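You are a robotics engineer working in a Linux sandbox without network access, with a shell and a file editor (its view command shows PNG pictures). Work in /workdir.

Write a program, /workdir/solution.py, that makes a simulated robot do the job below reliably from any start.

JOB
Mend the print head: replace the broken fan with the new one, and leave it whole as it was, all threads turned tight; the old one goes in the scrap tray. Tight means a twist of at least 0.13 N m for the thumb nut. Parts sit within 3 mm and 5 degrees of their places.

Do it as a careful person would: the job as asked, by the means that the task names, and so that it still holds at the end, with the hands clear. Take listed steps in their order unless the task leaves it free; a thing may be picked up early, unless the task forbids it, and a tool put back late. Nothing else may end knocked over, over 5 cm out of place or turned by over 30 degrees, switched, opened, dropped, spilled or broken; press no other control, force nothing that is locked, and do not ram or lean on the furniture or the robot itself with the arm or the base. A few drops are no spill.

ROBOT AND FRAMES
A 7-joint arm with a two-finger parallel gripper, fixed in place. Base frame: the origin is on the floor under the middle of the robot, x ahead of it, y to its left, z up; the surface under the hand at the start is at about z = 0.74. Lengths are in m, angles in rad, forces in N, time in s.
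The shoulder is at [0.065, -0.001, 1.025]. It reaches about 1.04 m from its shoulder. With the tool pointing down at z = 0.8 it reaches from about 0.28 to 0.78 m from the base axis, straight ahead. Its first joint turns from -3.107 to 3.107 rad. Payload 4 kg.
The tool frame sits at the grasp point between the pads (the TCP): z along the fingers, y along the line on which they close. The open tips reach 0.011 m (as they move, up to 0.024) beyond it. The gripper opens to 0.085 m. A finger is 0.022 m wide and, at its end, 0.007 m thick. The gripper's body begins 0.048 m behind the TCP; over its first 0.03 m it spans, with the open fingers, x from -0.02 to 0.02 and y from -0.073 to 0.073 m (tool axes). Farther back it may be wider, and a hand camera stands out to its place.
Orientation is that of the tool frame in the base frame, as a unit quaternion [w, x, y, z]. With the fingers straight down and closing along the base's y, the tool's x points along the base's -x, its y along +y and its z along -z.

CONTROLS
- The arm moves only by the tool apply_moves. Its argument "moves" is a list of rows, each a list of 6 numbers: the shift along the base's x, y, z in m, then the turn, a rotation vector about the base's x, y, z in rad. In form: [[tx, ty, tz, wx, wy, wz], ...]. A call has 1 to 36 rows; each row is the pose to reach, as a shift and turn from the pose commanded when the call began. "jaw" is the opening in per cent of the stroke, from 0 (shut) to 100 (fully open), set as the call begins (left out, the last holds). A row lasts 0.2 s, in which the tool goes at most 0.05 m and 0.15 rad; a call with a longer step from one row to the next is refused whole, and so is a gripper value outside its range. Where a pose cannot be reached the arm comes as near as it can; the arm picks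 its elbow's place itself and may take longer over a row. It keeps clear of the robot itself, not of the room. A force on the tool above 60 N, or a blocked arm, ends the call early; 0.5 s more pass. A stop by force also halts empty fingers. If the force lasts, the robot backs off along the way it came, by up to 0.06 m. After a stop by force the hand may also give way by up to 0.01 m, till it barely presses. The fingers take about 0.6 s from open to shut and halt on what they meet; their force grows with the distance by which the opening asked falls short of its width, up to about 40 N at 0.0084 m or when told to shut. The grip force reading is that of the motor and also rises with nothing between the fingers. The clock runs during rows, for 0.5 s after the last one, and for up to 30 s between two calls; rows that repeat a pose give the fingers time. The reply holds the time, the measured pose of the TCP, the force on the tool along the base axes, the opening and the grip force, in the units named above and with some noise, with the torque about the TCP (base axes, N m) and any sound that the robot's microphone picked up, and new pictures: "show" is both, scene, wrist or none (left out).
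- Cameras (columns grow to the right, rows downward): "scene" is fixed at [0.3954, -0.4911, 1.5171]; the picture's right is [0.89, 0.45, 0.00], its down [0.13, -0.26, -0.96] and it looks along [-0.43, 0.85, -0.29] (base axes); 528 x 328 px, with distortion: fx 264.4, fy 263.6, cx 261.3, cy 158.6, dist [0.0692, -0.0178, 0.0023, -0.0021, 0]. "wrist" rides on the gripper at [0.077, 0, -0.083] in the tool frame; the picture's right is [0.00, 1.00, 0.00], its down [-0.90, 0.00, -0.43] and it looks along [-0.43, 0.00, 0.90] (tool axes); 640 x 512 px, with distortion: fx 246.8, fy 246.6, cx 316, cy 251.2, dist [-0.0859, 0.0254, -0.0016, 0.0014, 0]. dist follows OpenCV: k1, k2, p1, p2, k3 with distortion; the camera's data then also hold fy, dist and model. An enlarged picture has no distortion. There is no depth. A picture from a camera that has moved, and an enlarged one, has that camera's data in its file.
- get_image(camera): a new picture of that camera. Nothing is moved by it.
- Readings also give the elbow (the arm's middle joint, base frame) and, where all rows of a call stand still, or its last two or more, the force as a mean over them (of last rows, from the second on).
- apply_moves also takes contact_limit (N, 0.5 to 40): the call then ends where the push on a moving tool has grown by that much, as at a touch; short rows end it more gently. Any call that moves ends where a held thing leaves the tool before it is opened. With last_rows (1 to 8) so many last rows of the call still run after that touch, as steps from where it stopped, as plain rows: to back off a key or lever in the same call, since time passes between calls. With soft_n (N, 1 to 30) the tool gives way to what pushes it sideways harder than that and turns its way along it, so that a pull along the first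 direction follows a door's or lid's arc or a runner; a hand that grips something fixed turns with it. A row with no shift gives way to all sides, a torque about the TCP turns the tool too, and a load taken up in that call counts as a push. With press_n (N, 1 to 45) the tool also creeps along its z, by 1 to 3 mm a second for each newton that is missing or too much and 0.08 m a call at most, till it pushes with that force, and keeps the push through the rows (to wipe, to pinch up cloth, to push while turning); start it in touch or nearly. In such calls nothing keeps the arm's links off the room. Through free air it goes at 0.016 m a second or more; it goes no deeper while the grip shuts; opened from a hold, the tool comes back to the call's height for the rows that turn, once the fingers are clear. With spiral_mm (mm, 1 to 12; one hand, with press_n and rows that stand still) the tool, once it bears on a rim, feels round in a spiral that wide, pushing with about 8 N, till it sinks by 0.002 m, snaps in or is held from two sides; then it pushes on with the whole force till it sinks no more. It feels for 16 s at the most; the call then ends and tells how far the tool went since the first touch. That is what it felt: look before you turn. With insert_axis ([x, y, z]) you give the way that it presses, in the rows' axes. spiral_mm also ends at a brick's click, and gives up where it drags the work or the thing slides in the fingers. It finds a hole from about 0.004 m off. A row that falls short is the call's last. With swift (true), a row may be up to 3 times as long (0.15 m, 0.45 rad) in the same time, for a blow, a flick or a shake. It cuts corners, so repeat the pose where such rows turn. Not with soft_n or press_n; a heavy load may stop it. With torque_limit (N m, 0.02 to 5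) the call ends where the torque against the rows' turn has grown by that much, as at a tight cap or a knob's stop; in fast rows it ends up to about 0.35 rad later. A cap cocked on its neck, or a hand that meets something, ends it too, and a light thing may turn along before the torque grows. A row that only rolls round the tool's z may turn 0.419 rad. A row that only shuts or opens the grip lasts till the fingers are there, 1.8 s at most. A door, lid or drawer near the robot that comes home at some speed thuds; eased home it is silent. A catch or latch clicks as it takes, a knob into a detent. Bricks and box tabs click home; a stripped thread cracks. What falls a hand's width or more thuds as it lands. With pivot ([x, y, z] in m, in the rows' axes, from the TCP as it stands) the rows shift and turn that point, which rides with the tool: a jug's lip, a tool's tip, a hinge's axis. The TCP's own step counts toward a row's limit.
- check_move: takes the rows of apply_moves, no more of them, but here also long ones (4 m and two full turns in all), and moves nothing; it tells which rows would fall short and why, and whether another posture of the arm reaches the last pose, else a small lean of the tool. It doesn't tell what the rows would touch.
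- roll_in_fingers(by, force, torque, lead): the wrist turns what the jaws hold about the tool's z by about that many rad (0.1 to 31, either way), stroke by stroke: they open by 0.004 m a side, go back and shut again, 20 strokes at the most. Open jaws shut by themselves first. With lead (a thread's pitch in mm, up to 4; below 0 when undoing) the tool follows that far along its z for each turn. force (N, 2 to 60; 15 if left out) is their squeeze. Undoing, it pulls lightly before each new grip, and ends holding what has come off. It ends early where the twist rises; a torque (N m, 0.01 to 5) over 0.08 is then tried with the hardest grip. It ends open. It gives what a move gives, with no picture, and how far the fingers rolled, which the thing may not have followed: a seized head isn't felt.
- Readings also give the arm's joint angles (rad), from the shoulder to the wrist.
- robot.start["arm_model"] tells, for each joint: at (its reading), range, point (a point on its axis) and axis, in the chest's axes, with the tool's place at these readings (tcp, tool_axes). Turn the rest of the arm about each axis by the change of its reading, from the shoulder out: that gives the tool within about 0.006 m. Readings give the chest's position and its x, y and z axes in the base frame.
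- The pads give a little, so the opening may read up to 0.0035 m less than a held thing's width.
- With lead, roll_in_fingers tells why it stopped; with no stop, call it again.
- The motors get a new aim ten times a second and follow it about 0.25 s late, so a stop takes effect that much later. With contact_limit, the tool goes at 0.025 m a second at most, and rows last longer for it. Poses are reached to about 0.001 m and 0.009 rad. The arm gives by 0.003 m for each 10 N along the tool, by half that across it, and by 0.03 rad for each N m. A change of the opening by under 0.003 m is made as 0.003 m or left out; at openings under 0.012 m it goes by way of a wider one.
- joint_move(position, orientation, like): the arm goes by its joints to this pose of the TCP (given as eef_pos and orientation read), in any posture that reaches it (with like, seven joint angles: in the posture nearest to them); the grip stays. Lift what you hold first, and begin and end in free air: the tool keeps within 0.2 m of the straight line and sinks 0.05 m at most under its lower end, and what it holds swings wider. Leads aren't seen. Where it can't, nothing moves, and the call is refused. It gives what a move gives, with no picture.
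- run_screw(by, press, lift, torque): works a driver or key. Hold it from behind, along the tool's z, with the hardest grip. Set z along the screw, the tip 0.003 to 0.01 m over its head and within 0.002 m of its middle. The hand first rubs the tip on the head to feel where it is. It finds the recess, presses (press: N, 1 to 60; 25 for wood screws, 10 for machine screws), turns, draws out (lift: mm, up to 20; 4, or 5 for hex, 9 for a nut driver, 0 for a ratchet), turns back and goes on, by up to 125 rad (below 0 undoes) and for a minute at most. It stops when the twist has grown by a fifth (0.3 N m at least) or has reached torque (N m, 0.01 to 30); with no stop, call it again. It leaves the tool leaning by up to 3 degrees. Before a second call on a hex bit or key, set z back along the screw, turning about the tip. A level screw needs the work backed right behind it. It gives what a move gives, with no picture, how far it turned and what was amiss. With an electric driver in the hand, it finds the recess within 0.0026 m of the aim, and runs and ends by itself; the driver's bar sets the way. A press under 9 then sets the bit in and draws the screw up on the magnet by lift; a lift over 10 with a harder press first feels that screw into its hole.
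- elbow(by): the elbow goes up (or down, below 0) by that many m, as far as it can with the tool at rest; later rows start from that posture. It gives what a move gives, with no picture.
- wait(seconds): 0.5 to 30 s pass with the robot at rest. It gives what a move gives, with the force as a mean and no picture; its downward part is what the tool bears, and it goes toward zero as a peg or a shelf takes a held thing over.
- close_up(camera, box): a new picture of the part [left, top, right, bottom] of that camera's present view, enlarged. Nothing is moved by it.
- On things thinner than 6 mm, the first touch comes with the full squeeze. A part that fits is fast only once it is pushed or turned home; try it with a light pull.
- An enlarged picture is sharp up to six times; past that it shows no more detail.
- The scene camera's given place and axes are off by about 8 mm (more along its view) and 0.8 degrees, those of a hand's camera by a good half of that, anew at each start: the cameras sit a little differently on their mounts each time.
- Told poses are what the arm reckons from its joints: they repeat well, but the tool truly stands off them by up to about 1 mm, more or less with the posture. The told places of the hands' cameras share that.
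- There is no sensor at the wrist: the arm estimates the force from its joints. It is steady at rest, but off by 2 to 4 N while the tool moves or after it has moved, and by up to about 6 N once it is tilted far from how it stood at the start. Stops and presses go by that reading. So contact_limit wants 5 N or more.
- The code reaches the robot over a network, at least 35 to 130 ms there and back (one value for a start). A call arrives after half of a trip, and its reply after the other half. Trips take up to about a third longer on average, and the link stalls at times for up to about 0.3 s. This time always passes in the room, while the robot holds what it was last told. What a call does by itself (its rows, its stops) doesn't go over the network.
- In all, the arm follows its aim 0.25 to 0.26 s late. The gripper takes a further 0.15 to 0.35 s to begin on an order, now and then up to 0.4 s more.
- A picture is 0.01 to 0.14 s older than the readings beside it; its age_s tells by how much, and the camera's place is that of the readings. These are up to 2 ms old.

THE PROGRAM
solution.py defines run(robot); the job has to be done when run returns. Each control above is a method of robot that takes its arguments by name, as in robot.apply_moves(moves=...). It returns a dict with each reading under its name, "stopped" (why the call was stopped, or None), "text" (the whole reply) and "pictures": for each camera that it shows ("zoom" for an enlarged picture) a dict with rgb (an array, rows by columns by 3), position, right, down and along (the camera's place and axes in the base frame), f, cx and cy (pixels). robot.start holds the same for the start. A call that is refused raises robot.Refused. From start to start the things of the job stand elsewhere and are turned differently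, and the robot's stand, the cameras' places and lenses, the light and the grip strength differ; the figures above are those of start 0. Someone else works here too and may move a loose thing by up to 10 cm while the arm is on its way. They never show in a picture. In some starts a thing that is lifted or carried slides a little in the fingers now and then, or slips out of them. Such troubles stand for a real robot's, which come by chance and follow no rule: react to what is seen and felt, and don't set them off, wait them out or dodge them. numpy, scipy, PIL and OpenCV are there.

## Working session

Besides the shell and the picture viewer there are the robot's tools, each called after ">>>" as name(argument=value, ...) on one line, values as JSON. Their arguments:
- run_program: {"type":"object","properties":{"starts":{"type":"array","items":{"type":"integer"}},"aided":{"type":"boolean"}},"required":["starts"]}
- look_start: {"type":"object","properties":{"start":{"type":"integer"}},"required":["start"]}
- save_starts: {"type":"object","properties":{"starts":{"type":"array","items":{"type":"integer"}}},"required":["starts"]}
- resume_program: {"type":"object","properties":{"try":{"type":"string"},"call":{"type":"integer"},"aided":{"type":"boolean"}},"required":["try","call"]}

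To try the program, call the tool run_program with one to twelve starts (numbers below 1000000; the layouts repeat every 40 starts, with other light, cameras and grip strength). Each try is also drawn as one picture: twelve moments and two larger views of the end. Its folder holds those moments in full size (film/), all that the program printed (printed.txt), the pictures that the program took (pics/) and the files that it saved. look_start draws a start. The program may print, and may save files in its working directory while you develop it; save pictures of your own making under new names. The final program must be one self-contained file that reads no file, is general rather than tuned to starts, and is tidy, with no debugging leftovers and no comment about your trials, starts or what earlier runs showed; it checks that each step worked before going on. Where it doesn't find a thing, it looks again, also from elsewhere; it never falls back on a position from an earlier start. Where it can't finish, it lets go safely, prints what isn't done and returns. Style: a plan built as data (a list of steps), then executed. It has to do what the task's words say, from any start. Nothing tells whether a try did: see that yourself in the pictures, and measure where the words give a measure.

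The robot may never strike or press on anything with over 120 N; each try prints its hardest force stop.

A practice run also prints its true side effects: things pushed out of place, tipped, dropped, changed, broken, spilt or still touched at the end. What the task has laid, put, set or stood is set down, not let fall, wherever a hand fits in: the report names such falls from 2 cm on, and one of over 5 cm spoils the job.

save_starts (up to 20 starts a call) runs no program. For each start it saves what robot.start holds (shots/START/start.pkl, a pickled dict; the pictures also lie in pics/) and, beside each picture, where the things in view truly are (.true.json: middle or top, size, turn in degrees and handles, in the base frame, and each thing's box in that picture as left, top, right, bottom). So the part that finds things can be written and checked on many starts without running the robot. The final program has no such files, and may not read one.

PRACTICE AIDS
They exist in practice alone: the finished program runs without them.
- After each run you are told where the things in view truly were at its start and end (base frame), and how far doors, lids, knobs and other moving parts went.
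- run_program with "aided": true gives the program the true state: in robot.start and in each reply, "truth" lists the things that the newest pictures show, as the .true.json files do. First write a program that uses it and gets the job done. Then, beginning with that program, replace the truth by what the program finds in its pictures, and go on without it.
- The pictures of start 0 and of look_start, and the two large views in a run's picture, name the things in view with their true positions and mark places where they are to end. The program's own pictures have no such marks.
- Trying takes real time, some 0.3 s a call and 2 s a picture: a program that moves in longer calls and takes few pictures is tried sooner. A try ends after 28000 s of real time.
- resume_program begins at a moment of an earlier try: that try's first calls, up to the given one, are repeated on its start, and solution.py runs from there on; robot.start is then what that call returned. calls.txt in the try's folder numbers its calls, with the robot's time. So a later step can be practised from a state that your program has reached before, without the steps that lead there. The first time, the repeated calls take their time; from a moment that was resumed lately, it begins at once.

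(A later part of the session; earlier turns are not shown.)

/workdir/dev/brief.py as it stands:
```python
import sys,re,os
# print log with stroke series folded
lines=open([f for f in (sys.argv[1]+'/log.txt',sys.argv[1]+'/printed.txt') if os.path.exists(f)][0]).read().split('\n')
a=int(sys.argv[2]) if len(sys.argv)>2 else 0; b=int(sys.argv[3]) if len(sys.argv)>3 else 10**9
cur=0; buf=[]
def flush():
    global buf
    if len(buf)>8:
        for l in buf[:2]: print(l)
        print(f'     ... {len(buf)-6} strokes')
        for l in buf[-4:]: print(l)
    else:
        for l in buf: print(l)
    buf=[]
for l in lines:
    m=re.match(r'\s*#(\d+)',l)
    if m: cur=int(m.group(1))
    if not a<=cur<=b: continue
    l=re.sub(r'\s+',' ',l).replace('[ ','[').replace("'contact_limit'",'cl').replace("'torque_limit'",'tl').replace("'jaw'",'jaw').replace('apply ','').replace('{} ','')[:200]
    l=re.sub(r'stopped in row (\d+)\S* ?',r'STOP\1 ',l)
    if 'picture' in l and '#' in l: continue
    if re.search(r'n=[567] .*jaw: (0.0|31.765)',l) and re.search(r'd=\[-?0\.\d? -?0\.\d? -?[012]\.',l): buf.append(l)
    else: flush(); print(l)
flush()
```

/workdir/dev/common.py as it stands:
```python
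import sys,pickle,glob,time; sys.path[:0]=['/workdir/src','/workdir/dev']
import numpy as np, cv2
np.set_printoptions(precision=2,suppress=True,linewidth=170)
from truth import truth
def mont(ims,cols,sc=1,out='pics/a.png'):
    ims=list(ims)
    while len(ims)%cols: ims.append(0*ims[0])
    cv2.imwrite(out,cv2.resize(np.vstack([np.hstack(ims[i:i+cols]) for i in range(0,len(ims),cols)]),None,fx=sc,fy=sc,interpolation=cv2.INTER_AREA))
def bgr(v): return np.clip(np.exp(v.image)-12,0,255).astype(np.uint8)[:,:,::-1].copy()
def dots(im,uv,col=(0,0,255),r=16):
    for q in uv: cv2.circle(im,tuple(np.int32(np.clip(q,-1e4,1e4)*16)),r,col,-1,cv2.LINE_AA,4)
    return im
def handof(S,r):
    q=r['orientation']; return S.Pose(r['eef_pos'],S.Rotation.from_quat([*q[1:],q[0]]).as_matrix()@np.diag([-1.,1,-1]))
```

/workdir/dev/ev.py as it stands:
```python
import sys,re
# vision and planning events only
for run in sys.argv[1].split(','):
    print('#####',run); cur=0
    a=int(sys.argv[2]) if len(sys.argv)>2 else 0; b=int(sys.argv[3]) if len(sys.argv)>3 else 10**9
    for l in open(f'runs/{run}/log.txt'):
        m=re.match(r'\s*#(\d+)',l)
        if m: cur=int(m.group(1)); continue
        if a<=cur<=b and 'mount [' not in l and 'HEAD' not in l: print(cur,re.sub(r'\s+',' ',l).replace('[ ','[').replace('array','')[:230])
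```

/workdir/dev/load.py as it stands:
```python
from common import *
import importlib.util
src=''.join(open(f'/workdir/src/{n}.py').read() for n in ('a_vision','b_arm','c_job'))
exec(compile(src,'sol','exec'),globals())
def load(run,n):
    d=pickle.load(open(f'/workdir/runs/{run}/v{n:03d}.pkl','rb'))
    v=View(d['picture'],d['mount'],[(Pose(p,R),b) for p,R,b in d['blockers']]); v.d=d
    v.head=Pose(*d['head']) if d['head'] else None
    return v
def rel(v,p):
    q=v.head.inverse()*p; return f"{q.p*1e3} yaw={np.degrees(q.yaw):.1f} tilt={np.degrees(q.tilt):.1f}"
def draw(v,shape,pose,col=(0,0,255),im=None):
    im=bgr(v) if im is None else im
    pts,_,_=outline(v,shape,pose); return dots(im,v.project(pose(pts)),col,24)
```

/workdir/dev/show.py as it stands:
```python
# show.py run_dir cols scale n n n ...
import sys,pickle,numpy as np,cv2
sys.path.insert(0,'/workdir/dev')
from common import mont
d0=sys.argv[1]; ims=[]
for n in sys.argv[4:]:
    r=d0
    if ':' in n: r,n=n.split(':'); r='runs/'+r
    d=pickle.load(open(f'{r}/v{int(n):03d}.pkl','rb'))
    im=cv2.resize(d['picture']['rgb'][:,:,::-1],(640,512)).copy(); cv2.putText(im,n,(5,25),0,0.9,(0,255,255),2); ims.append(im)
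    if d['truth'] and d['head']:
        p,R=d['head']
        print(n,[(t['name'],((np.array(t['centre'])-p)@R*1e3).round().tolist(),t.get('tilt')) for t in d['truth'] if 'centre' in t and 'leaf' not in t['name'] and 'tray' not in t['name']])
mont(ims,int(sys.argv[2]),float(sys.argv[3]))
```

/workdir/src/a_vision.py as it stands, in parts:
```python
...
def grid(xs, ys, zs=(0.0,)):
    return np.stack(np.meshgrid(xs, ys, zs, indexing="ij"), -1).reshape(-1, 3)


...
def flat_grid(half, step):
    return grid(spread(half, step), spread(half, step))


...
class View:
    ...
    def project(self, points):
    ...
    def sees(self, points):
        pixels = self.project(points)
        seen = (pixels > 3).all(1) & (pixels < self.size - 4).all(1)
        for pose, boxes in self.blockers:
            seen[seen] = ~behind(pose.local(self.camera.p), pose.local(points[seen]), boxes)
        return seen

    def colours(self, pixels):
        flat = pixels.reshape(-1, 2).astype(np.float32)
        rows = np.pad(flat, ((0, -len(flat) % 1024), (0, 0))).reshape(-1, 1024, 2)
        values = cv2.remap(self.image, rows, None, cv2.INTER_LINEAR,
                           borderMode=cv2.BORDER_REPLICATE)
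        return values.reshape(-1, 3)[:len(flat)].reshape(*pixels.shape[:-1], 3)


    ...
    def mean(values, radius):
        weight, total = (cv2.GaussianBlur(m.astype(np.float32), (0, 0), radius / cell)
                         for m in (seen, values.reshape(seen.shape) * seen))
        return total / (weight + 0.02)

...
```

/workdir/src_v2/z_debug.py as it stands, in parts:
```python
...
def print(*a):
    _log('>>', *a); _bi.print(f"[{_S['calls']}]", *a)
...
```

```bash
cd /workdir && python3 dev/ev.py 022_start1 222 300 | cut -c1-200; python3 dev/ev.py 022_start3 216 240 | cut -c1-200; grep -n "picture" runs/022_start1/log.txt | sed -n '/#22[6-9]/p;/#27[0-9]/p' | head -20
```

```text
##### 022_start1
222 >> (forced drop of the broken fan at [-95.1 6.4 79.5]) 
225 >> put the broken fan in the scrap tray: the held thing left the tool 
229  glimpse v048 OLD_FAN at [-332.4 -30.9 10.5] share=0.30 merit=0 [-321.1 -32. 14.2] yaw=38.5 tilt=101.1 
230  glimpse v049 OLD_FAN at [-334.3 63. 13.5] share=0.00 merit=0 [-322.7 57.9 20.4] yaw=-92.8 tilt=157.5 
231  glimpse v050 OLD_FAN at [-332.4 -27. 10.5] share=0.42 merit=1 [-330.5 -52.6 8.2] yaw=62.2 tilt=87.9 
232  glimpse v051 OLD_FAN at [-224. -27.2 7.5] share=0.37 merit=4 [-232.4 -21.7 7.8] yaw=79.2 tilt=85.5 
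233  glimpse v052 OLD_FAN at [-334.7 57.3 10.5] share=0.30 merit=1 [-322.8 65.7 12.7] yaw=137.9 tilt=106.1 
234  glimpse v053 OLD_FAN at [-228.3 59.9 7.5] share=0.40 merit=0 [-217.7 41.2 8.6] yaw=-8.4 tilt=90.7 
235  glimpse v054 OLD_FAN at [-186.2 -76.1 13.5] share=0.51 merit=8 [-180.5 -73.8 15.9] yaw=-3.1 tilt=158.7 
236  glimpse v055 OLD_FAN at [-93.5 16.9 7.5] share=1.00 merit=60 [-109.2 18. 8.6] yaw=68.1 tilt=19.4 
241  examine [55, 56, 57] OLD_FAN share=0.97 merit=172 [-109.5 17.8 8.8] yaw=68.0 tilt=19.9 centre=[-108.6 20.1 15.8] | truth [(([-108.8, 20. , 15.9]), 20)] 
241  grasp broken fan w=50 yaw-easy=0.99 pitch=0.47 roll=-0.39 part tilt=0.35 
243  fit v058 OLD_FAN share=1.00 [-109.9 17.4 8.8] yaw=68.0 tilt=19.9 
243  grasp broken fan w=50 yaw-easy=0.99 pitch=0.47 roll=-0.39 part tilt=0.35 
247  putting broken fan at [-480. -84. 0.] yaw-easy=-0.62 pitch=0.50 part tilt=0.00 
250  fit v060 OLD_FAN share=1.00 [-482.6 -83.2 53.8] yaw=-0.2 tilt=0.5 in hand [6.3 1.2 -30.1] tilt=28.2 (was [7. 3.2 -28.2]) 
250  fit v060 OLD_FAN share=1.00 [-482.6 -83.3 53.7] yaw=-0.2 tilt=0.4 in hand [6.4 1.2 -30.1] tilt=28.5 (was [7. 3.2 -28.2]) 
250  putting broken fan at [-480. -84. 0.] yaw-easy=-0.61 pitch=0.49 part tilt=0.00 
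256  fit v061 OLD_FAN share=1.00 [-481. -83. 0.4] yaw=-0.6 tilt=0.0 
256  grasp broken fan w=50 yaw-easy=-0.62 pitch=0.00 roll=-0.00 part tilt=0.00 
258  fit v062 OLD_FAN share=1.00 [-480.6 -83. 0.4] yaw=-0.7 tilt=0.1 
258  grasp broken fan w=50 yaw-easy=-0.62 pitch=0.00 roll=0.00 part tilt=0.00 
262  putting broken fan at [-285.1 17.1 4. ] yaw-easy=-1.18 pitch=0.00 part tilt=0.00 
264  fit v063 TRAY share=0.96 [-285.8 15.5 0. ] yaw=91.2 tilt=0.3 
265  fit v064 OLD_FAN share=0.99 [-284.9 17.5 78.8] yaw=-51.8 tilt=0.4 in hand [-0.2 0.7 -23.4] tilt=0.4 (was [0.2 0.7 -23.1]) 
265  fit v064 OLD_FAN share=0.99 [-285. 17.4 78.6] yaw=-51.8 tilt=0.5 in hand [-0. 0.7 -23.6] tilt=0.5 (was [0.2 0.7 -23.1]) 
265  putting broken fan at [-285.8 15.5 4. ] yaw-easy=-1.19 pitch=0.00 part tilt=0.01 
266 >> (forced drop of the broken fan at [-286. 15.8 38.7]) 
269 >> put the broken fan in the scrap tray: the held thing left the tool 
273  glimpse v066 OLD_FAN at [-19.6 49.9 31.3] share=0.46 merit=3 [-6.3 66.1 31.8] yaw=-28.9 tilt=106.8 
274  glimpse v067 OLD_FAN at [-15.7 -30.2 31.3] share=0.50 merit=4 [-31.5 -26.6 36.1] yaw=59.2 tilt=130.1 
275  glimpse v068 OLD_FAN at [-317.6 -35.6 11.5] share=0.00 merit=0 [-319. -42.4 6.2] yaw=83.7 tilt=45.0 
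276  glimpse v069 OLD_FAN at [-249.2 -33.4 11.5] share=0.44 merit=1 [-247.2 -36.4 14.2] yaw=143.0 tilt=109.0 
277  glimpse v070 OLD_FAN at [-249.6 60.4 11.5] share=0.42 merit=1 [-237.7 56.7 13.3] yaw=-175.8 tilt=97.1 
278  glimpse v071 OLD_FAN at [-239.9 66.3 11.5] share=0.47 merit=2 [-243.8 58.2 11.7] yaw=5.4 tilt=114.5 
279  glimpse v072 OLD_FAN at [-320. 60.1 10.5] share=0.00 merit=0 [-325.2 76.7 13.4] yaw=95.8 tilt=112.5 
280  glimpse v073 OLD_FAN at [-128.2 -53.7 18.4] share=0.00 merit=0 [-123. -54.2 23.7] yaw=85.4 tilt=135.0 
283  glimpse v075 OLD_FAN at [-329.1 -18.9 10.8] share=0.53 merit=5 [-329.3 -17.8 12.6] yaw=-71.9 tilt=112.3 
284  glimpse v076 OLD_FAN at [-83.7 -2.5 7.5] share=0.49 merit=6 [-74.5 -4.2 4.5] yaw=86.9 tilt=63.9 
285  glimpse v077 OLD_FAN at [-319.2 -32.5 10.8] share=0.43 merit=1 [-311.3 -55.1 5. ] yaw=91.2 tilt=70.0 
286  glimpse v078 OLD_FAN at [-238.8 68.7 14.1] share=0.00 merit=0 [-238.3 58.8 19.4] yaw=-91.2 tilt=135.0 
287  glimpse v079 OLD_FAN at [-323.6 72.8 11.6] share=0.00 merit=0 [-310. 68.5 14.5] yaw=102.7 tilt=112.5 
288  glimpse v080 OLD_FAN at [-241.4 -32. 11.6] share=0.43 merit=3 [-218.6 -25.7 13.7] yaw=-174.2 tilt=93.7 
289  glimpse v081 OLD_FAN at [-243.5 63.5 10.8] share=0.49 merit=3 [-236.3 45.7 16.7] yaw=-87.0 tilt=132.9 
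290  glimpse v082 OLD_FAN at [-13. 140.3 7.5] share=0.00 merit=0 [-15.9 143.2 7.5] yaw=135.2 tilt=90.0 
296  examine [75, 83, 84] OLD_FAN share=0.00 merit=0 [-327.7 -14.8 9.1] yaw=-96.9 tilt=115.5 centre=[-334.5 -15.2 5.9] | truth [(([-286.3, 15.7, 11.9]), 0)] 
299  glimpse v086 OLD_FAN at [-332.6 -29.2 10.9] share=0.00 merit=0 [-344.9 -28.3 8.1] yaw=116.5 tilt=67.5 
300  glimpse v087 OLD_FAN at [-334.9 61. 13.2] share=0.41 merit=0 [-323.2 67.4 12.7] yaw=137.6 tilt=105.0 
##### 022_start3
216 >> (forced drop of the broken fan at [-306.3 62.4 38.3]) 
219 >> put the broken fan in the scrap tray: the held thing left the tool 
223  glimpse v046 OLD_FAN at [-20.8 54.7 31.3] share=0.44 merit=2 [-12.2 45.8 36.9] yaw=-36.2 tilt=149.9 
224  glimpse v047 OLD_FAN at [-282.8 -169.2 7.5] share=0.00 merit=0 [-275.9 -150.2 4.6] yaw=81.3 tilt=67.5 
225  glimpse v048 OLD_FAN at [-20.8 -18.1 31.3] share=0.53 merit=5 [-16.9 -7.5 37. ] yaw=159.9 tilt=140.9 
226  glimpse v049 OLD_FAN at [-359.3 43.5 11.4] share=0.00 merit=0 [-363.9 21.8 16.7] yaw=80.8 tilt=135.0 
227  glimpse v050 OLD_FAN at [-251.9 76.7 11.4] share=0.41 merit=1 [-266.7 74.3 21. ] yaw=-166.1 tilt=158.6 
228  glimpse v051 OLD_FAN at [-369.1 45.4 11.4] share=0.42 merit=1 [-369.3 51.8 14.6] yaw=-144.2 tilt=112.1 
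229  glimpse v052 OLD_FAN at [-306.6 115.8 11.4] share=0.00 merit=0 [-290.1 128.3 14.2] yaw=-4.6 tilt=112.5 
230  glimpse v053 OLD_FAN at [-306.6 2.5 11.4] share=0.00 merit=0 [-297.1 2.5 14.3] yaw=147.4 tilt=112.5 
235  examine [48, 54, 55] OLD_FAN share=0.18 merit=2 [-5.9 -30.2 14.9] yaw=44.9 tilt=140.3 centre=[-8.8 -34. 9.1] | truth [(([-303.5, 62. , 11.3]), 0)] 
238  glimpse v057 OLD_FAN at [-363.4 44.8 11.6] share=0.43 merit=2 [-368.7 52.3 13.8] yaw=-174.8 tilt=108.7 
239  glimpse v058 OLD_FAN at [-355.6 44.8 11.6] share=0.41 merit=1 [-358.8 35.1 13.9] yaw=52.4 tilt=111.6 
240  glimpse v059 OLD_FAN at [-246.2 79.9 10.7] share=0.00 merit=0 [-224.3 79.2 10.7] yaw=-5.0 tilt=90.0 
288:  #228 picture v047 wide
289:  #229 picture v048 zoom
359:  #272 picture v065 wide
360:  #273 picture v066 zoom
362:  #274 picture v067 zoom
364:  #275 picture v068 zoom
366:  #276 picture v069 zoom
368:  #277 picture v070 zoom
370:  #278 picture v071 zoom
372:  #279 picture v072 zoom
```

```bash
cd /workdir && python3 dev/show.py runs/022_start1 3 0.8 47 55 65 022_start3:45 022_start7:59 60
```

```text
47 [('new fan', [-421.0, -6.0, 8.0], 0), ('fan guard', [-189.0, -84.0, 9.0], 0), ('thumb nut', [-118.0, -1.0, 9.0], 20), ('thumb nut', [-121.0, -59.0, 7.0], 0), ('broken fan', [-109.0, 20.0, 16.0], 20)]
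55 [('new fan', [-421.0, -6.0, 8.0], 0), ('fan guard', [-189.0, -84.0, 9.0], 0), ('thumb nut', [-118.0, -1.0, 9.0], 20), ('thumb nut', [-121.0, -59.0, 7.0], 0), ('broken fan', [-109.0, 20.0, 16.0], 20)]
65 [('new fan', [-421.0, -6.0, 8.0], 0), ('fan guard', [-189.0, -84.0, 9.0], 0), ('thumb nut', [-121.0, -6.0, 7.0], 0), ('thumb nut', [-121.0, -59.0, 7.0], 0), ('broken fan', [-286.0, 16.0, 12.0], 0)]
45 [('new fan', [-308.0, -81.0, 7.0], 0), ('fan guard', [-139.0, -42.0, 8.0], 0), ('thumb nut', [-118.0, -0.0, 6.0], 0), ('thumb nut', [-145.0, 56.0, 6.0], 0), ('broken fan', [-304.0, 62.0, 11.0], 0)]
59 [('new fan', [-429.0, -70.0, 8.0], 0), ('fan guard', [-304.0, -61.0, 9.0], 0), ('thumb nut', [-120.0, -21.0, 7.0], 0), ('thumb nut', [-156.0, -60.0, 7.0], 0), ('broken fan', [-201.0, 69.0, 12.0], 0)]
60 [('new fan', [-421.0, -6.0, 8.0], 0), ('fan guard', [-189.0, -84.0, 9.0], 0), ('thumb nut', [-121.0, -6.0, 7.0], 0), ('thumb nut', [-121.0, -59.0, 7.0], 0), ('broken fan', [-483.0, -83.0, 62.0], 0)]
```

View /workdir/pics/a.png

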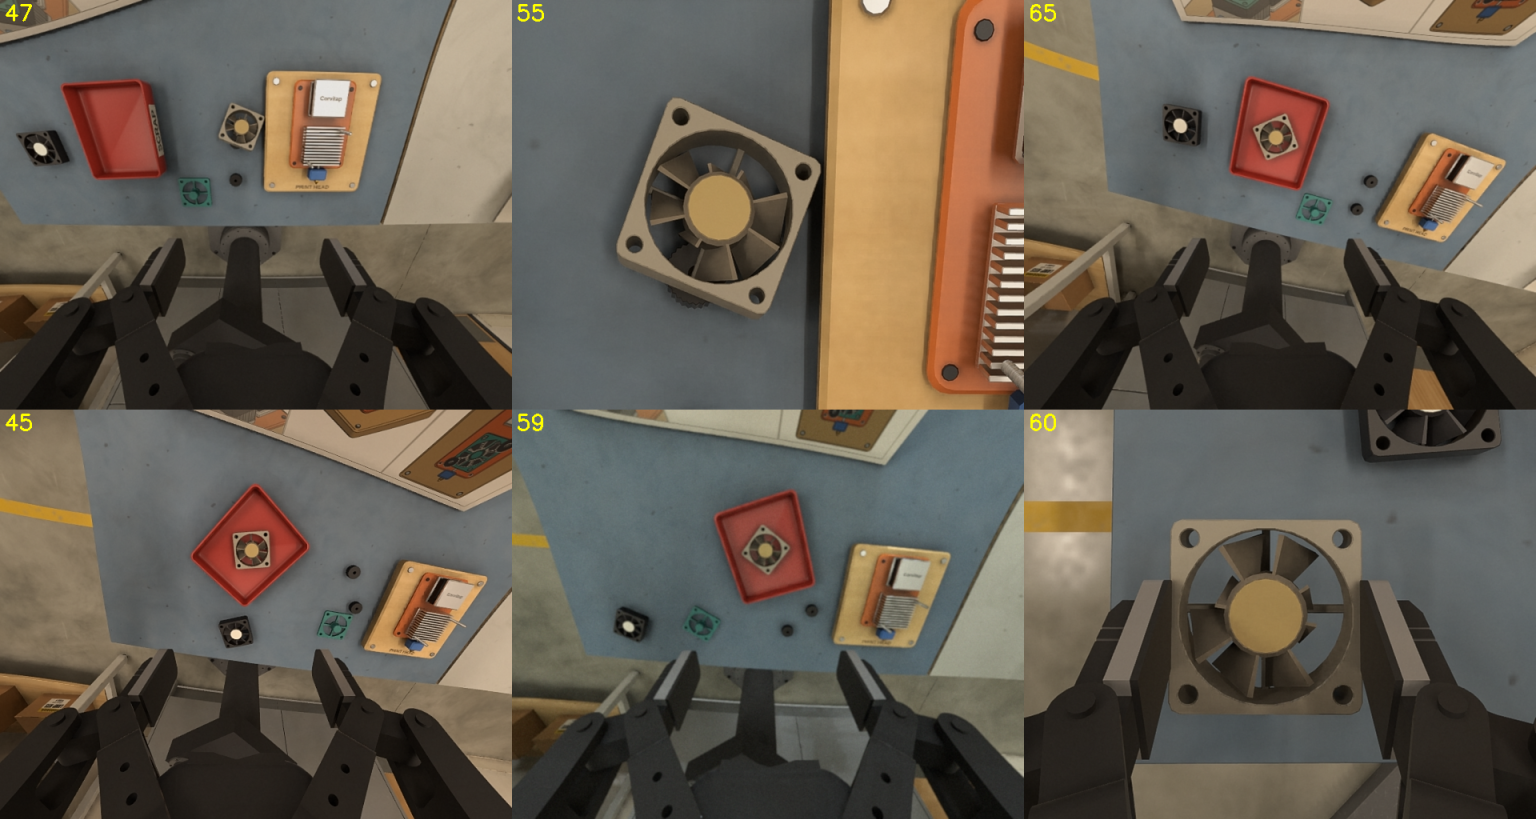

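```bash
cd /workdir && python3 dev/ev.py 022_start5 202 300 | grep -v "glimpse.*share=0.[0-5]" | cut -c1-220; python3 dev/ev.py 022_start8 159 180 | cut -c1-250
```

```text
##### 022_start5
202 >> (forced drop of the guard at [-80.3 -40.6 68.5]) 
205 >> take off the fan guard: the held thing left the tool 
211  glimpse v038 GUARD at [-125.5 -27.8 3. ] share=1.00 merit=60 [-119.7 -30.5 19.1] yaw=-171.0 tilt=178.1 
221  examine [38, 44, 45] GUARD share=0.99 merit=177 [-119.8 -30.6 17.7] yaw=-170.9 tilt=178.0 centre=[-119.9 -30.6 14.7] | truth [(([-119.6, -32.1, 8.2]), 178)] 
221  grasp guard w=51 yaw-easy=0.21 pitch=0.00 roll=-0.03 part tilt=3.11 
223  fit v046 GUARD share=1.00 [-119.4 -30.1 17.9] yaw=-170.9 tilt=177.9 
223  grasp guard w=51 yaw-easy=0.21 pitch=0.00 roll=-0.03 part tilt=3.11 
228 >> take off the fan guard: the guard did not come up in the fingers 
234  glimpse v050 GUARD at [-111.8 -21. 3. ] share=1.00 merit=60 [-107.9 -24.3 19.9] yaw=-169.4 tilt=179.3 
244  examine [50, 56, 57] GUARD share=0.87 merit=137 [-108.2 -24.7 17.5] yaw=-169.8 tilt=179.0 centre=[-108.2 -24.7 14.5] | truth [(([-107.5, -25.8, 8.2]), 178)] 
244  grasp guard w=51 yaw-easy=-1.32 pitch=-0.20 roll=0.01 part tilt=3.12 
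247  fit v058 GUARD share=0.77 [-107.1 -24.8 18.1] yaw=-169.5 tilt=178.8 
247  grasp guard w=51 yaw-easy=-1.31 pitch=-0.20 roll=0.01 part tilt=3.12 
252  putting guard at [-348. 108. 0.] yaw-easy=-1.41 pitch=1.10 part tilt=1.86 
255  fit v060 GUARD share=1.00 [-349.9 107.7 79.4] yaw=-151.7 tilt=108.1 in hand [1.6 -0.9 -13.9] tilt=171.0 (was [0.8 -0.1 -12.9]) 
255  fit v060 GUARD share=1.00 [-349.9 107.7 79.4] yaw=-151.7 tilt=108.1 in hand [1.6 -0.9 -13.9] tilt=171.0 (was [0.8 -0.1 -12.9]) 
255  putting guard at [-348. 108. 0.] yaw-easy=-0.80 pitch=1.10 part tilt=1.89 
268  glimpse v067 GUARD at [-333.8 127.7 2.9] share=1.00 merit=60 [-335.8 131.3 18.8] yaw=-117.1 tilt=178.1 
275  examine [67, 70, 71] GUARD share=0.91 merit=154 [-335.6 131.1 17.3] yaw=-117.2 tilt=179.2 centre=[-335.6 131. 14.3] | truth [(([-335.1, 130.3, 8.2]), 180)] 
275  grasp guard w=51 yaw-easy=2.39 pitch=-0.50 roll=-0.02 part tilt=3.13 
277  fit v072 GUARD share=0.99 [-336. 130.7 17.5] yaw=-117.6 tilt=179.3 
277  grasp guard w=51 yaw-easy=2.38 pitch=-0.50 roll=-0.01 part tilt=3.13 
281  putting guard at [-348. 108. 0.] yaw-easy=-1.41 pitch=1.10 part tilt=1.55 
285  fit v074 GUARD share=0.99 [-350. 107.5 80.2] yaw=27.2 tilt=89.1 in hand [0.8 -0.4 -13.7] tilt=152.1 (was [0.4 0.1 -12.7]) 
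285  fit v074 GUARD share=0.99 [-350. 107.5 80.2] yaw=27.2 tilt=89.1 in hand [0.8 -0.4 -13.7] tilt=152.1 (was [0.4 0.1 -12.7]) 
285  putting guard at [-348. 108. 0.] yaw-easy=-1.41 pitch=1.10 part tilt=1.55 
298  glimpse v081 GUARD at [-292.2 116.2 3. ] share=0.69 merit=29 [-303.6 119.5 3.3] yaw=177.5 tilt=109.5 
##### 022_start8
159 >> (forced drop of the rear nut at [-0.3 25.7 85.5]) 
162 >> take off the rear thumb nut: the held thing left the tool 
166  glimpse v020 NUT at [2.4 31.5 30.5] share=0.90 merit=14 [7. 30.2 30.1] yaw=39.5 tilt=35.2 
167  glimpse v021 NUT at [-203.9 -90.5 21.5] share=0.52 merit=6 [-198.4 -89.3 16.7] yaw=57.2 tilt=49.9 
168  glimpse v022 NUT at [-190.4 -97.2 21.5] share=0.54 merit=7 [-182.4 -91.8 18.8] yaw=55.7 tilt=45.0 
169  glimpse v023 NUT at [-182.2 -61.8 21.5] share=0.51 merit=6 [-189.1 -55.6 25.2] yaw=-56.1 tilt=100.3 
170  glimpse v024 NUT at [-165.8 -67.3 8.5] share=0.62 merit=7 [-165.5 -65.3 4.8] yaw=58.4 tilt=53.5 
171  glimpse v025 NUT at [-198.3 -64.8 22.5] share=0.54 merit=10 [-202.3 -68.2 25.3] yaw=36.8 tilt=89.3 
172  glimpse v026 NUT at [13.3 8.4 70.6] share=0.67 merit=13 [8. 16.6 70.8] yaw=75.3 tilt=76.0 
173  glimpse v027 NUT at [7.8 -11.2 70.6] share=0.67 merit=14 [4.1 -2.9 63.6] yaw=43.9 tilt=55.1 
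178  examine [20, 28, 29] NUT share=0.98 merit=107 [1.8 27. 54.9] yaw=74.5 tilt=73.2 centre=[2.1 34.2 57. ] | truth [(([-119.4, 1.5, 6.2]), 0), (([2. , 33.4, 56.2]), 73)] 
178 >> Stopped: the fingers cannot get at the rear nut. 
178 >> Not done: take off the rear thumb nut; take off the fan guard; put the broken fan in the scrap tray; put the new fan on the studs; put the fan guard back; screw on the front thumb nut; screw on the rear thumb nut; tighten the f
```

```bash
cd /workdir && python3 dev/brief.py runs/022_start5 222 232;  python3 dev/ev.py 022_start5 298 440 | grep -v "glimpse" | cut -c1-220; python3 dev/show.py runs/022_start5 3 0.8 46 60 81 022_start8:20 022_start8:28 022_start8:29
```

```text
 #222 456s n=11 d=[1.3 -0.8 -11.8] {jaw: 69.176} -> [-118.2 -30.2 84.5] w=59.3 F=[0.9, 0.9, -0.5] Tz=0.23 j3=-0.5 j7=-0.1 
 fit v046 GUARD share=1.00 [-119.4 -30.1 17.9] yaw=-170.9 tilt=177.9
 grasp guard w=51 yaw-easy=0.21 pitch=0.00 roll=-0.03 part tilt=3.11
 #224 458s n=3 d=[-0.2 0.5 -27.9] -> [-118.7 -30.4 56. ] w=59.3 F=[-0.1, 0.8, -1.3] Tz=0.24 j3=-0.4 j7=-0.1 
 #225 460s n=5 d=[-0.5 0.3 -20. ] {cl: 8} -> [-119.5 -30.4 36.6] w=59.3 F=[0.1, 0.6, -0.2] Tz=0.47 j3=-0.4 j7=-0.1 
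 #226 462s n=2 d=[0. 0. 0.] {jaw: 0.0} -> [-120.1 -28.7 40.4] w=0.0 F=[-0.9, 0.6, 5.0] Tz=0.32 j3=-0.4 j7=-0.1 
 #227 464s n=2 d=[0. 0. 0.] {jaw: 69.176} -> [-120. -28.7 40.4] w=59.3 F=[-0.2, 0.0, -2.0] Tz=0.34 j3=-0.4 j7=-0.1 
 #228 465s n=5 d=[1. -0.7 48. ] -> [-118.5 -30. 84.3] w=59.3 F=[-0.9, 0.3, -0.7] Tz=0.09 j3=-0.4 j7=-0.1 
>> take off the fan guard: the guard did not come up in the fingers
 #229 467s n=4 d=[0.4 -0.3 20. ] -> [-117.3 -29.6 104.9] w=59.3 F=[0.3, 1.1, -1.0] Tz=0.13 j3=-0.5 j7=-0.0 
 #230 468s n=5 d=[-30.8 -26. 115.7] {jaw: 100.0} -> [-121.5 -69.9 220.4] w=85.2 F=[-1.1, 1.4, -0.6] Tz=0.15 j3=-0.5 j7=-0.2 
 glimpse v048 GUARD at [-249.6 138.1 3. ] share=0.02 merit=-11 [-230.1 137.6 -0.3] yaw=124.6 tilt=0.2
##### 022_start5
305  examine [81, 84, 85] GUARD share=0.43 merit=10 [-307.1 121.2 16.8] yaw=-152.9 tilt=179.6 centre=[-307.1 121.1 13.8] | truth [(([-310.4, 126.6, 8.2]), 180)] 
311  examine [82, 86, 87] GUARD share=0.25 merit=-39 [142.6 -0.3 -4.6] yaw=-90.8 tilt=135.4 centre=[140.5 -0.3 -6.8] | truth [(([-310.4, 126.6, 8.2]), 180)] 
327  examine [94, 97, 98] GUARD share=0.28 merit=-44 [-309.4 121.5 24.3] yaw=118.6 tilt=47.0 centre=[-308.7 119.4 26.4] | truth [(([-310.4, 126.6, 8.2]), 180)] 
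333  examine [90, 99, 100] GUARD share=0.28 merit=-23 [-80.3 35.4 -9. ] yaw=17.3 tilt=73.9 centre=[-77.5 35. -8.2] | truth [(([-310.4, 126.6, 8.2]), 180)] 
348  examine [104, 110, 111] GUARD share=0.82 merit=127 [-310.6 127.9 17.4] yaw=-152.9 tilt=179.7 centre=[-310.6 127.9 14.4] | truth [(([-310.4, 126.6, 8.2]), 180)] 
348  grasp guard w=51 yaw-easy=-1.37 pitch=1.10 roll=-0.01 part tilt=3.14 
351  fit v112 GUARD share=0.00 [-309.4 117.1 17.4] yaw=-152.9 tilt=179.7 
366  examine [116, 122, 123] GUARD share=0.89 merit=146 [-331. 46.6 17.4] yaw=-62.5 tilt=179.6 centre=[-331. 46.6 14.4] | truth [(([-330.6, 46.1, 8.2]), 180)] 
366  grasp guard w=51 yaw-easy=1.74 pitch=-0.50 roll=-0.01 part tilt=3.14 
368  fit v124 GUARD share=1.00 [-331.8 46.9 17.8] yaw=-62.6 tilt=179.6 
368  grasp guard w=51 yaw-easy=1.73 pitch=-0.50 roll=-0.01 part tilt=3.14 
372  putting guard at [-348. 108. 0.] yaw-easy=-1.41 pitch=1.10 part tilt=1.55 
376  fit v126 GUARD share=1.00 [-350.7 107.9 78.9] yaw=-105.9 tilt=89.1 in hand [1.9 -0.9 -14. ] tilt=152.2 (was [0.8 0.5 -13.1]) 
376  fit v126 GUARD share=1.00 [-350.7 107.9 78.9] yaw=-105.9 tilt=89.1 in hand [1.9 -0.9 -14. ] tilt=152.2 (was [0.8 0.5 -13.1]) 
376  putting guard at [-348. 108. 0.] yaw-easy=-0.80 pitch=1.10 part tilt=1.56 
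397  examine [133, 136, 137] GUARD share=0.88 merit=145 [-327.6 144. 16.4] yaw=-121.5 tilt=179.5 centre=[-327.6 144. 13.4] | truth [(([-327.2, 143.7, 8.2]), 180)] 
397  grasp guard w=51 yaw-easy=2.33 pitch=-0.50 roll=-0.01 part tilt=3.13 
399  fit v138 GUARD share=1.00 [-328.2 144. 17. ] yaw=-121.9 tilt=179.5 
399  grasp guard w=51 yaw-easy=2.32 pitch=-0.50 roll=-0.01 part tilt=3.13 
403  putting guard at [-348. 108. 0.] yaw-easy=-1.41 pitch=1.10 part tilt=1.55 
407  fit v140 GUARD share=1.00 [-350.8 107.4 78.6] yaw=27.0 tilt=89.0 in hand [2.1 -0.6 -12.4] tilt=152.1 (was [1.1 0.1 -12.4]) 
407  fit v140 GUARD share=1.00 [-350.8 107.4 78.6] yaw=27.0 tilt=89.0 in hand [2.2 -0.6 -12.4] tilt=152.2 (was [1.1 0.1 -12.4]) 
407  putting guard at [-348. 108. 0.] yaw-easy=-1.41 pitch=1.10 part tilt=1.56 
413 >> take off the fan guard: the guard does not come to lie flat 
429  examine [147, 150, 151] GUARD share=0.69 merit=106 [-311.6 126.9 12.9] yaw=116.7 tilt=0.2 centre=[-311.6 126.9 15.9] | truth [(([-311.1, 125.9, 8.2]), 180)] 
429  grasp guard w=14 yaw-easy=-0.56 pitch=0.00 roll=0.00 part tilt=0.00 
431  fit v152 GUARD share=0.85 [-311.1 126.3 12.6] yaw=116.6 tilt=0.1 
431  grasp guard w=14 yaw-easy=-0.56 pitch=0.00 roll=-0.00 part tilt=0.00 
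436 >> take off the fan guard: the guard did not come up in the fingers 
46 [('new fan', [-383.0, -3.0, 7.0], 0), ('fan guard', [-120.0, -32.0, 8.0], 178), ('thumb nut', [-132.0, -49.0, 6.0], 0), ('thumb nut', [-100.0, 122.0, 6.0], 0), ('broken fan', [0.0, -1.0, 51.0], 0)]
60 [('new fan', [-383.0, -3.0, 7.0], 0), ('fan guard', [-342.0, 111.0, 77.0], 107), ('thumb nut', [-137.0, -50.0, 6.0], 0), ('thumb nut', [-100.0, 122.0, 6.0], 0), ('broken fan', [0.0, -1.0, 51.0], 0)]
81 [('new fan', [-383.0, -3.0, 7.0], 0), ('fan guard', [-310.0, 127.0, 8.0], 180), ('thumb nut', [-100.0, 122.0, 6.0], 0), ('broken fan', [0.0, -1.0, 51.0], 0)]
20 [('new fan', [-191.0, -85.0, 7.0], 0), ('fan guard', [0.0, 0.0, 67.0], 0), ('thumb nut', [-119.0, 1.0, 6.0], 0), ('thumb nut', [2.0, 33.0, 56.0], 73), ('broken fan', [0.0, 0.0, 51.0], 0)]
28 [('new fan', [-191.0, -85.0, 7.0], 0), ('fan guard', [0.0, 0.0, 67.0], 0), ('thumb nut', [-119.0, 1.0, 6.0], 0), ('thumb nut', [2.0, 33.0, 56.0], 73), ('broken fan', [0.0, 0.0, 51.0], 0)]
29 [('new fan', [-191.0, -85.0, 7.0], 0), ('fan guard', [0.0, 0.0, 67.0], 0), ('thumb nut', [-119.0, 1.0, 6.0], 0), ('thumb nut', [2.0, 33.0, 56.0], 73), ('broken fan', [0.0, 0.0, 51.0], 0)]
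```

View /workdir/pics/a.png

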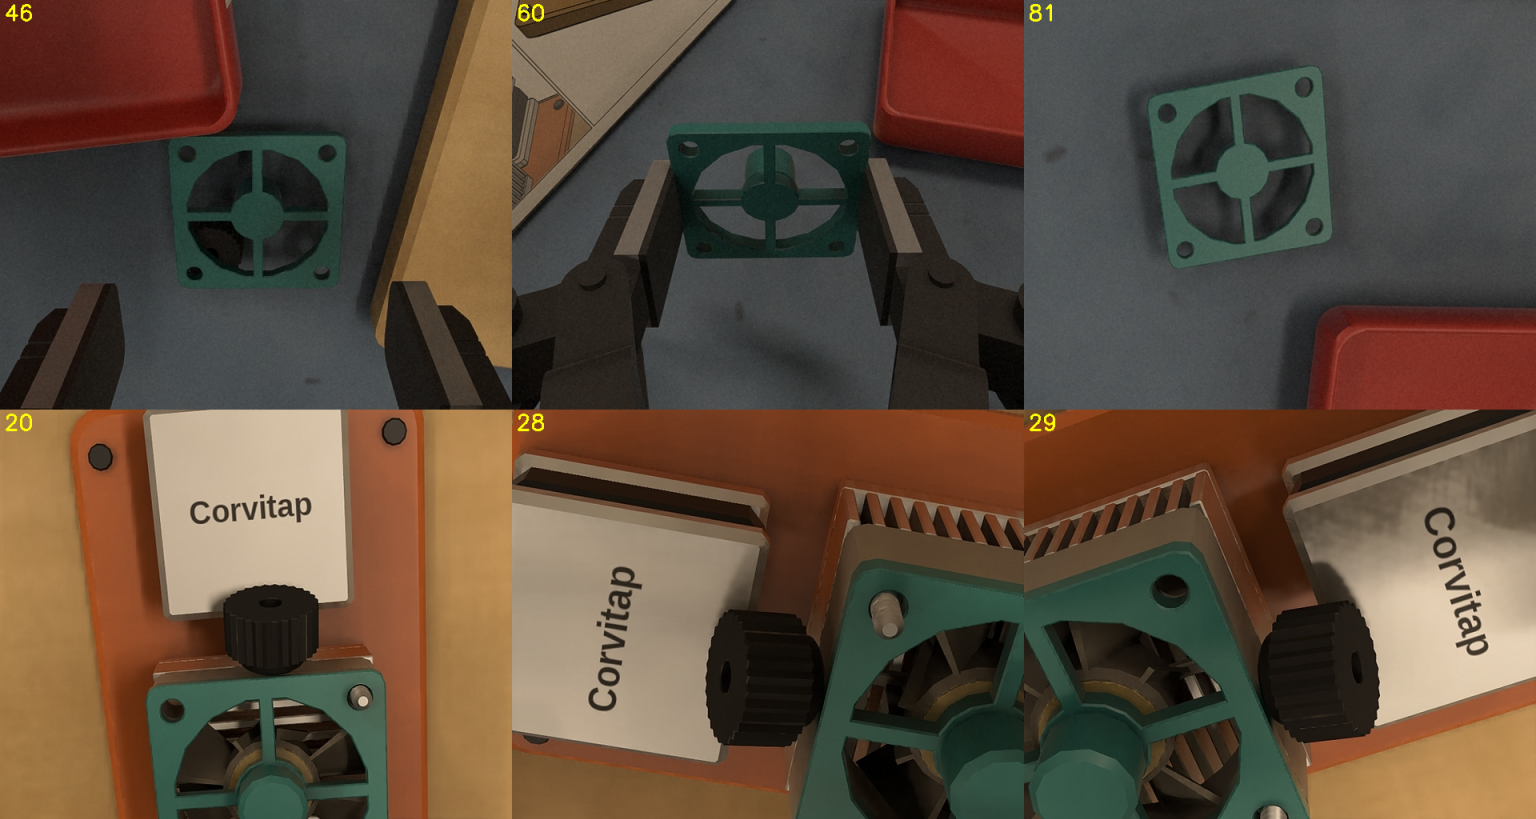

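```bash
cd /workdir && cat > solution.py <<'EOF'
import numpy as np
from scipy.spatial.transform import Rotation
def run(robot):
    np.set_printoptions(precision=2,suppress=True)
    r=robot.start
    print(r['eef_pos'],r['orientation'],r['joint angles'])
    p=np.array(r['eef_pos']); b=np.arctan2(p[1],p[0]-.065)
    g=np.array([.065+.5*np.cos(b),.5*np.sin(b),1.04])
    r=robot.apply_moves(moves=[[*((g-p)*k/8),0,0,0] for k in range(1,9)])
    print(r['eef_pos'],r['orientation'],r['joint angles'])
    R=Rotation.from_euler('z',b-np.pi).as_matrix()*[-1,1,-1]
    x,y,z,w=Rotation.from_matrix(R).as_quat()
    try:
        r=robot.joint_move(position=g.tolist(),orientation=[w,x,y,z],like=[b,.5,0,1.3,0,1.3,0])
        print(r['text'])
    except robot.Refused as e: print('refused',e)
EOF
```

```text
(no output)
```

>>> resume_program(try="022_start7", call=250, aided=true)

```text
start 7: the program ran to its end; ended at 530 s after 2 calls; force stops 0; side effects: none; picture: runs/023_start7/film.png
truly, at the start (base frame, m): new fan middle [0.271, 0.608, 0.747], turned -66.0 degrees; fan guard middle [0.622, 0.354, 0.807], turned -45.0 degrees; thumb nut middle [0.594, 0.354, 0.809], turned -45.0 degrees; thumb nut middle [0.65, 0.354, 0.809], turned -45.0 degrees; broken fan middle [0.622, 0.354, 0.791], turned -45.0 degrees; scrap tray top [0.531, 0.544, 0.744], turned 65.0 degrees
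truly, at the end (base frame, m): new fan middle [0.271, 0.608, 0.747], turned -66.0 degrees; fan guard middle [0.365, 0.526, 0.748], turned -75.0 degrees; thumb nut middle [0.524, 0.425, 0.746], turned 102.0 degrees; thumb nut middle [0.471, 0.422, 0.746], turned 53.0 degrees; broken fan middle [0.53, 0.546, 0.751], turned -79.0 degrees; scrap tray top [0.531, 0.544, 0.744], turned 65.0 degrees; scrap tray middle [0.531, 0.544, 0.754], turned 65.0 degrees
[0.5002, 0.5086, 0.9581] [-0.008, 0.909, 0.416, 0.022] [0.667, 1.052, -0.831, 0.593, -2.429, -1.609, 2.908]
[0.3899, 0.3806, 1.0398] [-0.008, 0.909, 0.415, 0.022] [0.307, 0.639, -1.045, 1.288, -2.574, -1.464, 2.707]
time: 530.0
eef_pos: [0.3904, 0.3802, 1.0404]
orientation: [-0.002, 0.908, 0.419, 0.001]
ft_force: [-1.0, 0.8, 1.8]
ft_torque: [-0.16, -0.04, -0.02]
grip_width: 0.0847
finger_force: 0.0
joint angles: [0.84, 0.475, -0.019, 1.251, 0.007, 1.412, 0.007]
elbow: [0.1921, 0.1401, 1.399]
chest position: [0.0002, 0.0, 1.0249]
chest axes: [[1.0, 0.0, 0.0], [0.0, 1.0, 0.0], [0.0, 0.0, 1.0]]
```

```bash
cd /workdir && cat > dev/t14.py <<'EOF'
from load import *
import re,os
from multiprocessing import Pool
items=[]
for run in sorted(os.listdir('runs')):
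    if run[:3] in ('020','022'):
        for l in open(f'runs/{run}/log.txt'):
            m=re.search(r'picture v(\d+) wide',l)
            if m: items.append((run,int(m[1])))
# colours of things relative to the mat
rows={}
for run,n in items[::3]:
    v=load(run,n)
    if not v.head or not v.d['truth']: continue
    pts=v.head(grid(np.arange(-.4,-.1,.01),np.arange(-.05,.1,.01))); s=v.sees(pts)
    if s.sum()<100: continue
    mat=np.median(v.colours(v.project(pts[s])),axis=0)
    for t in v.d['truth']:
        if 'centre' not in t: continue
        c=np.array(t['centre'])
        if t['name']=='broken fan' and c[2]>0.77 or 'leaf' in t['name'] or t['name']!='broken fan' and c[2]>0.77: continue
        r={'thumb nut':.006,'scrap tray':.04}.get(t['name'],.02)
        p=c+flat_grid(r,r/6); s=v.sees(p)
        if s.mean()>.9: rows.setdefault(t['name'],[]).append(v.colours(v.project(p)).mean(0)-mat)
    p=v.head(grid([-.055,.055],np.arange(-.05,.05,.01),[.018])); s=v.sees(p)
    if s.mean()>.9: rows.setdefault('board',[]).append(np.median(v.colours(v.project(p)),axis=0)-mat)
for k,r in rows.items(): print(k,len(r),np.median(r,0),np.std(r,0))
print(len(items)); pickle.dump(items,open('dev/wides.pkl','wb'))
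EOF
python3 dev/t14.py; nproc
```

```text
new fan 34 [-0.6  -0.6  -0.71] [0.06 0.1  0.13]
scrap tray 38 [ 0.4  -0.28 -0.45] [0.1  0.13 0.19]
board 30 [0.6  0.49 0.07] [0.1  0.18 0.24]
thumb nut 55 [-0.76 -0.77 -0.83] [0.27 0.12 0.14]
fan guard 19 [-0.39 -0.12 -0.18] [0.08 0.08 0.09]
broken fan 6 [-0.06 -0.26 -0.5 ] [0.06 0.05 0.05]
171
2
```

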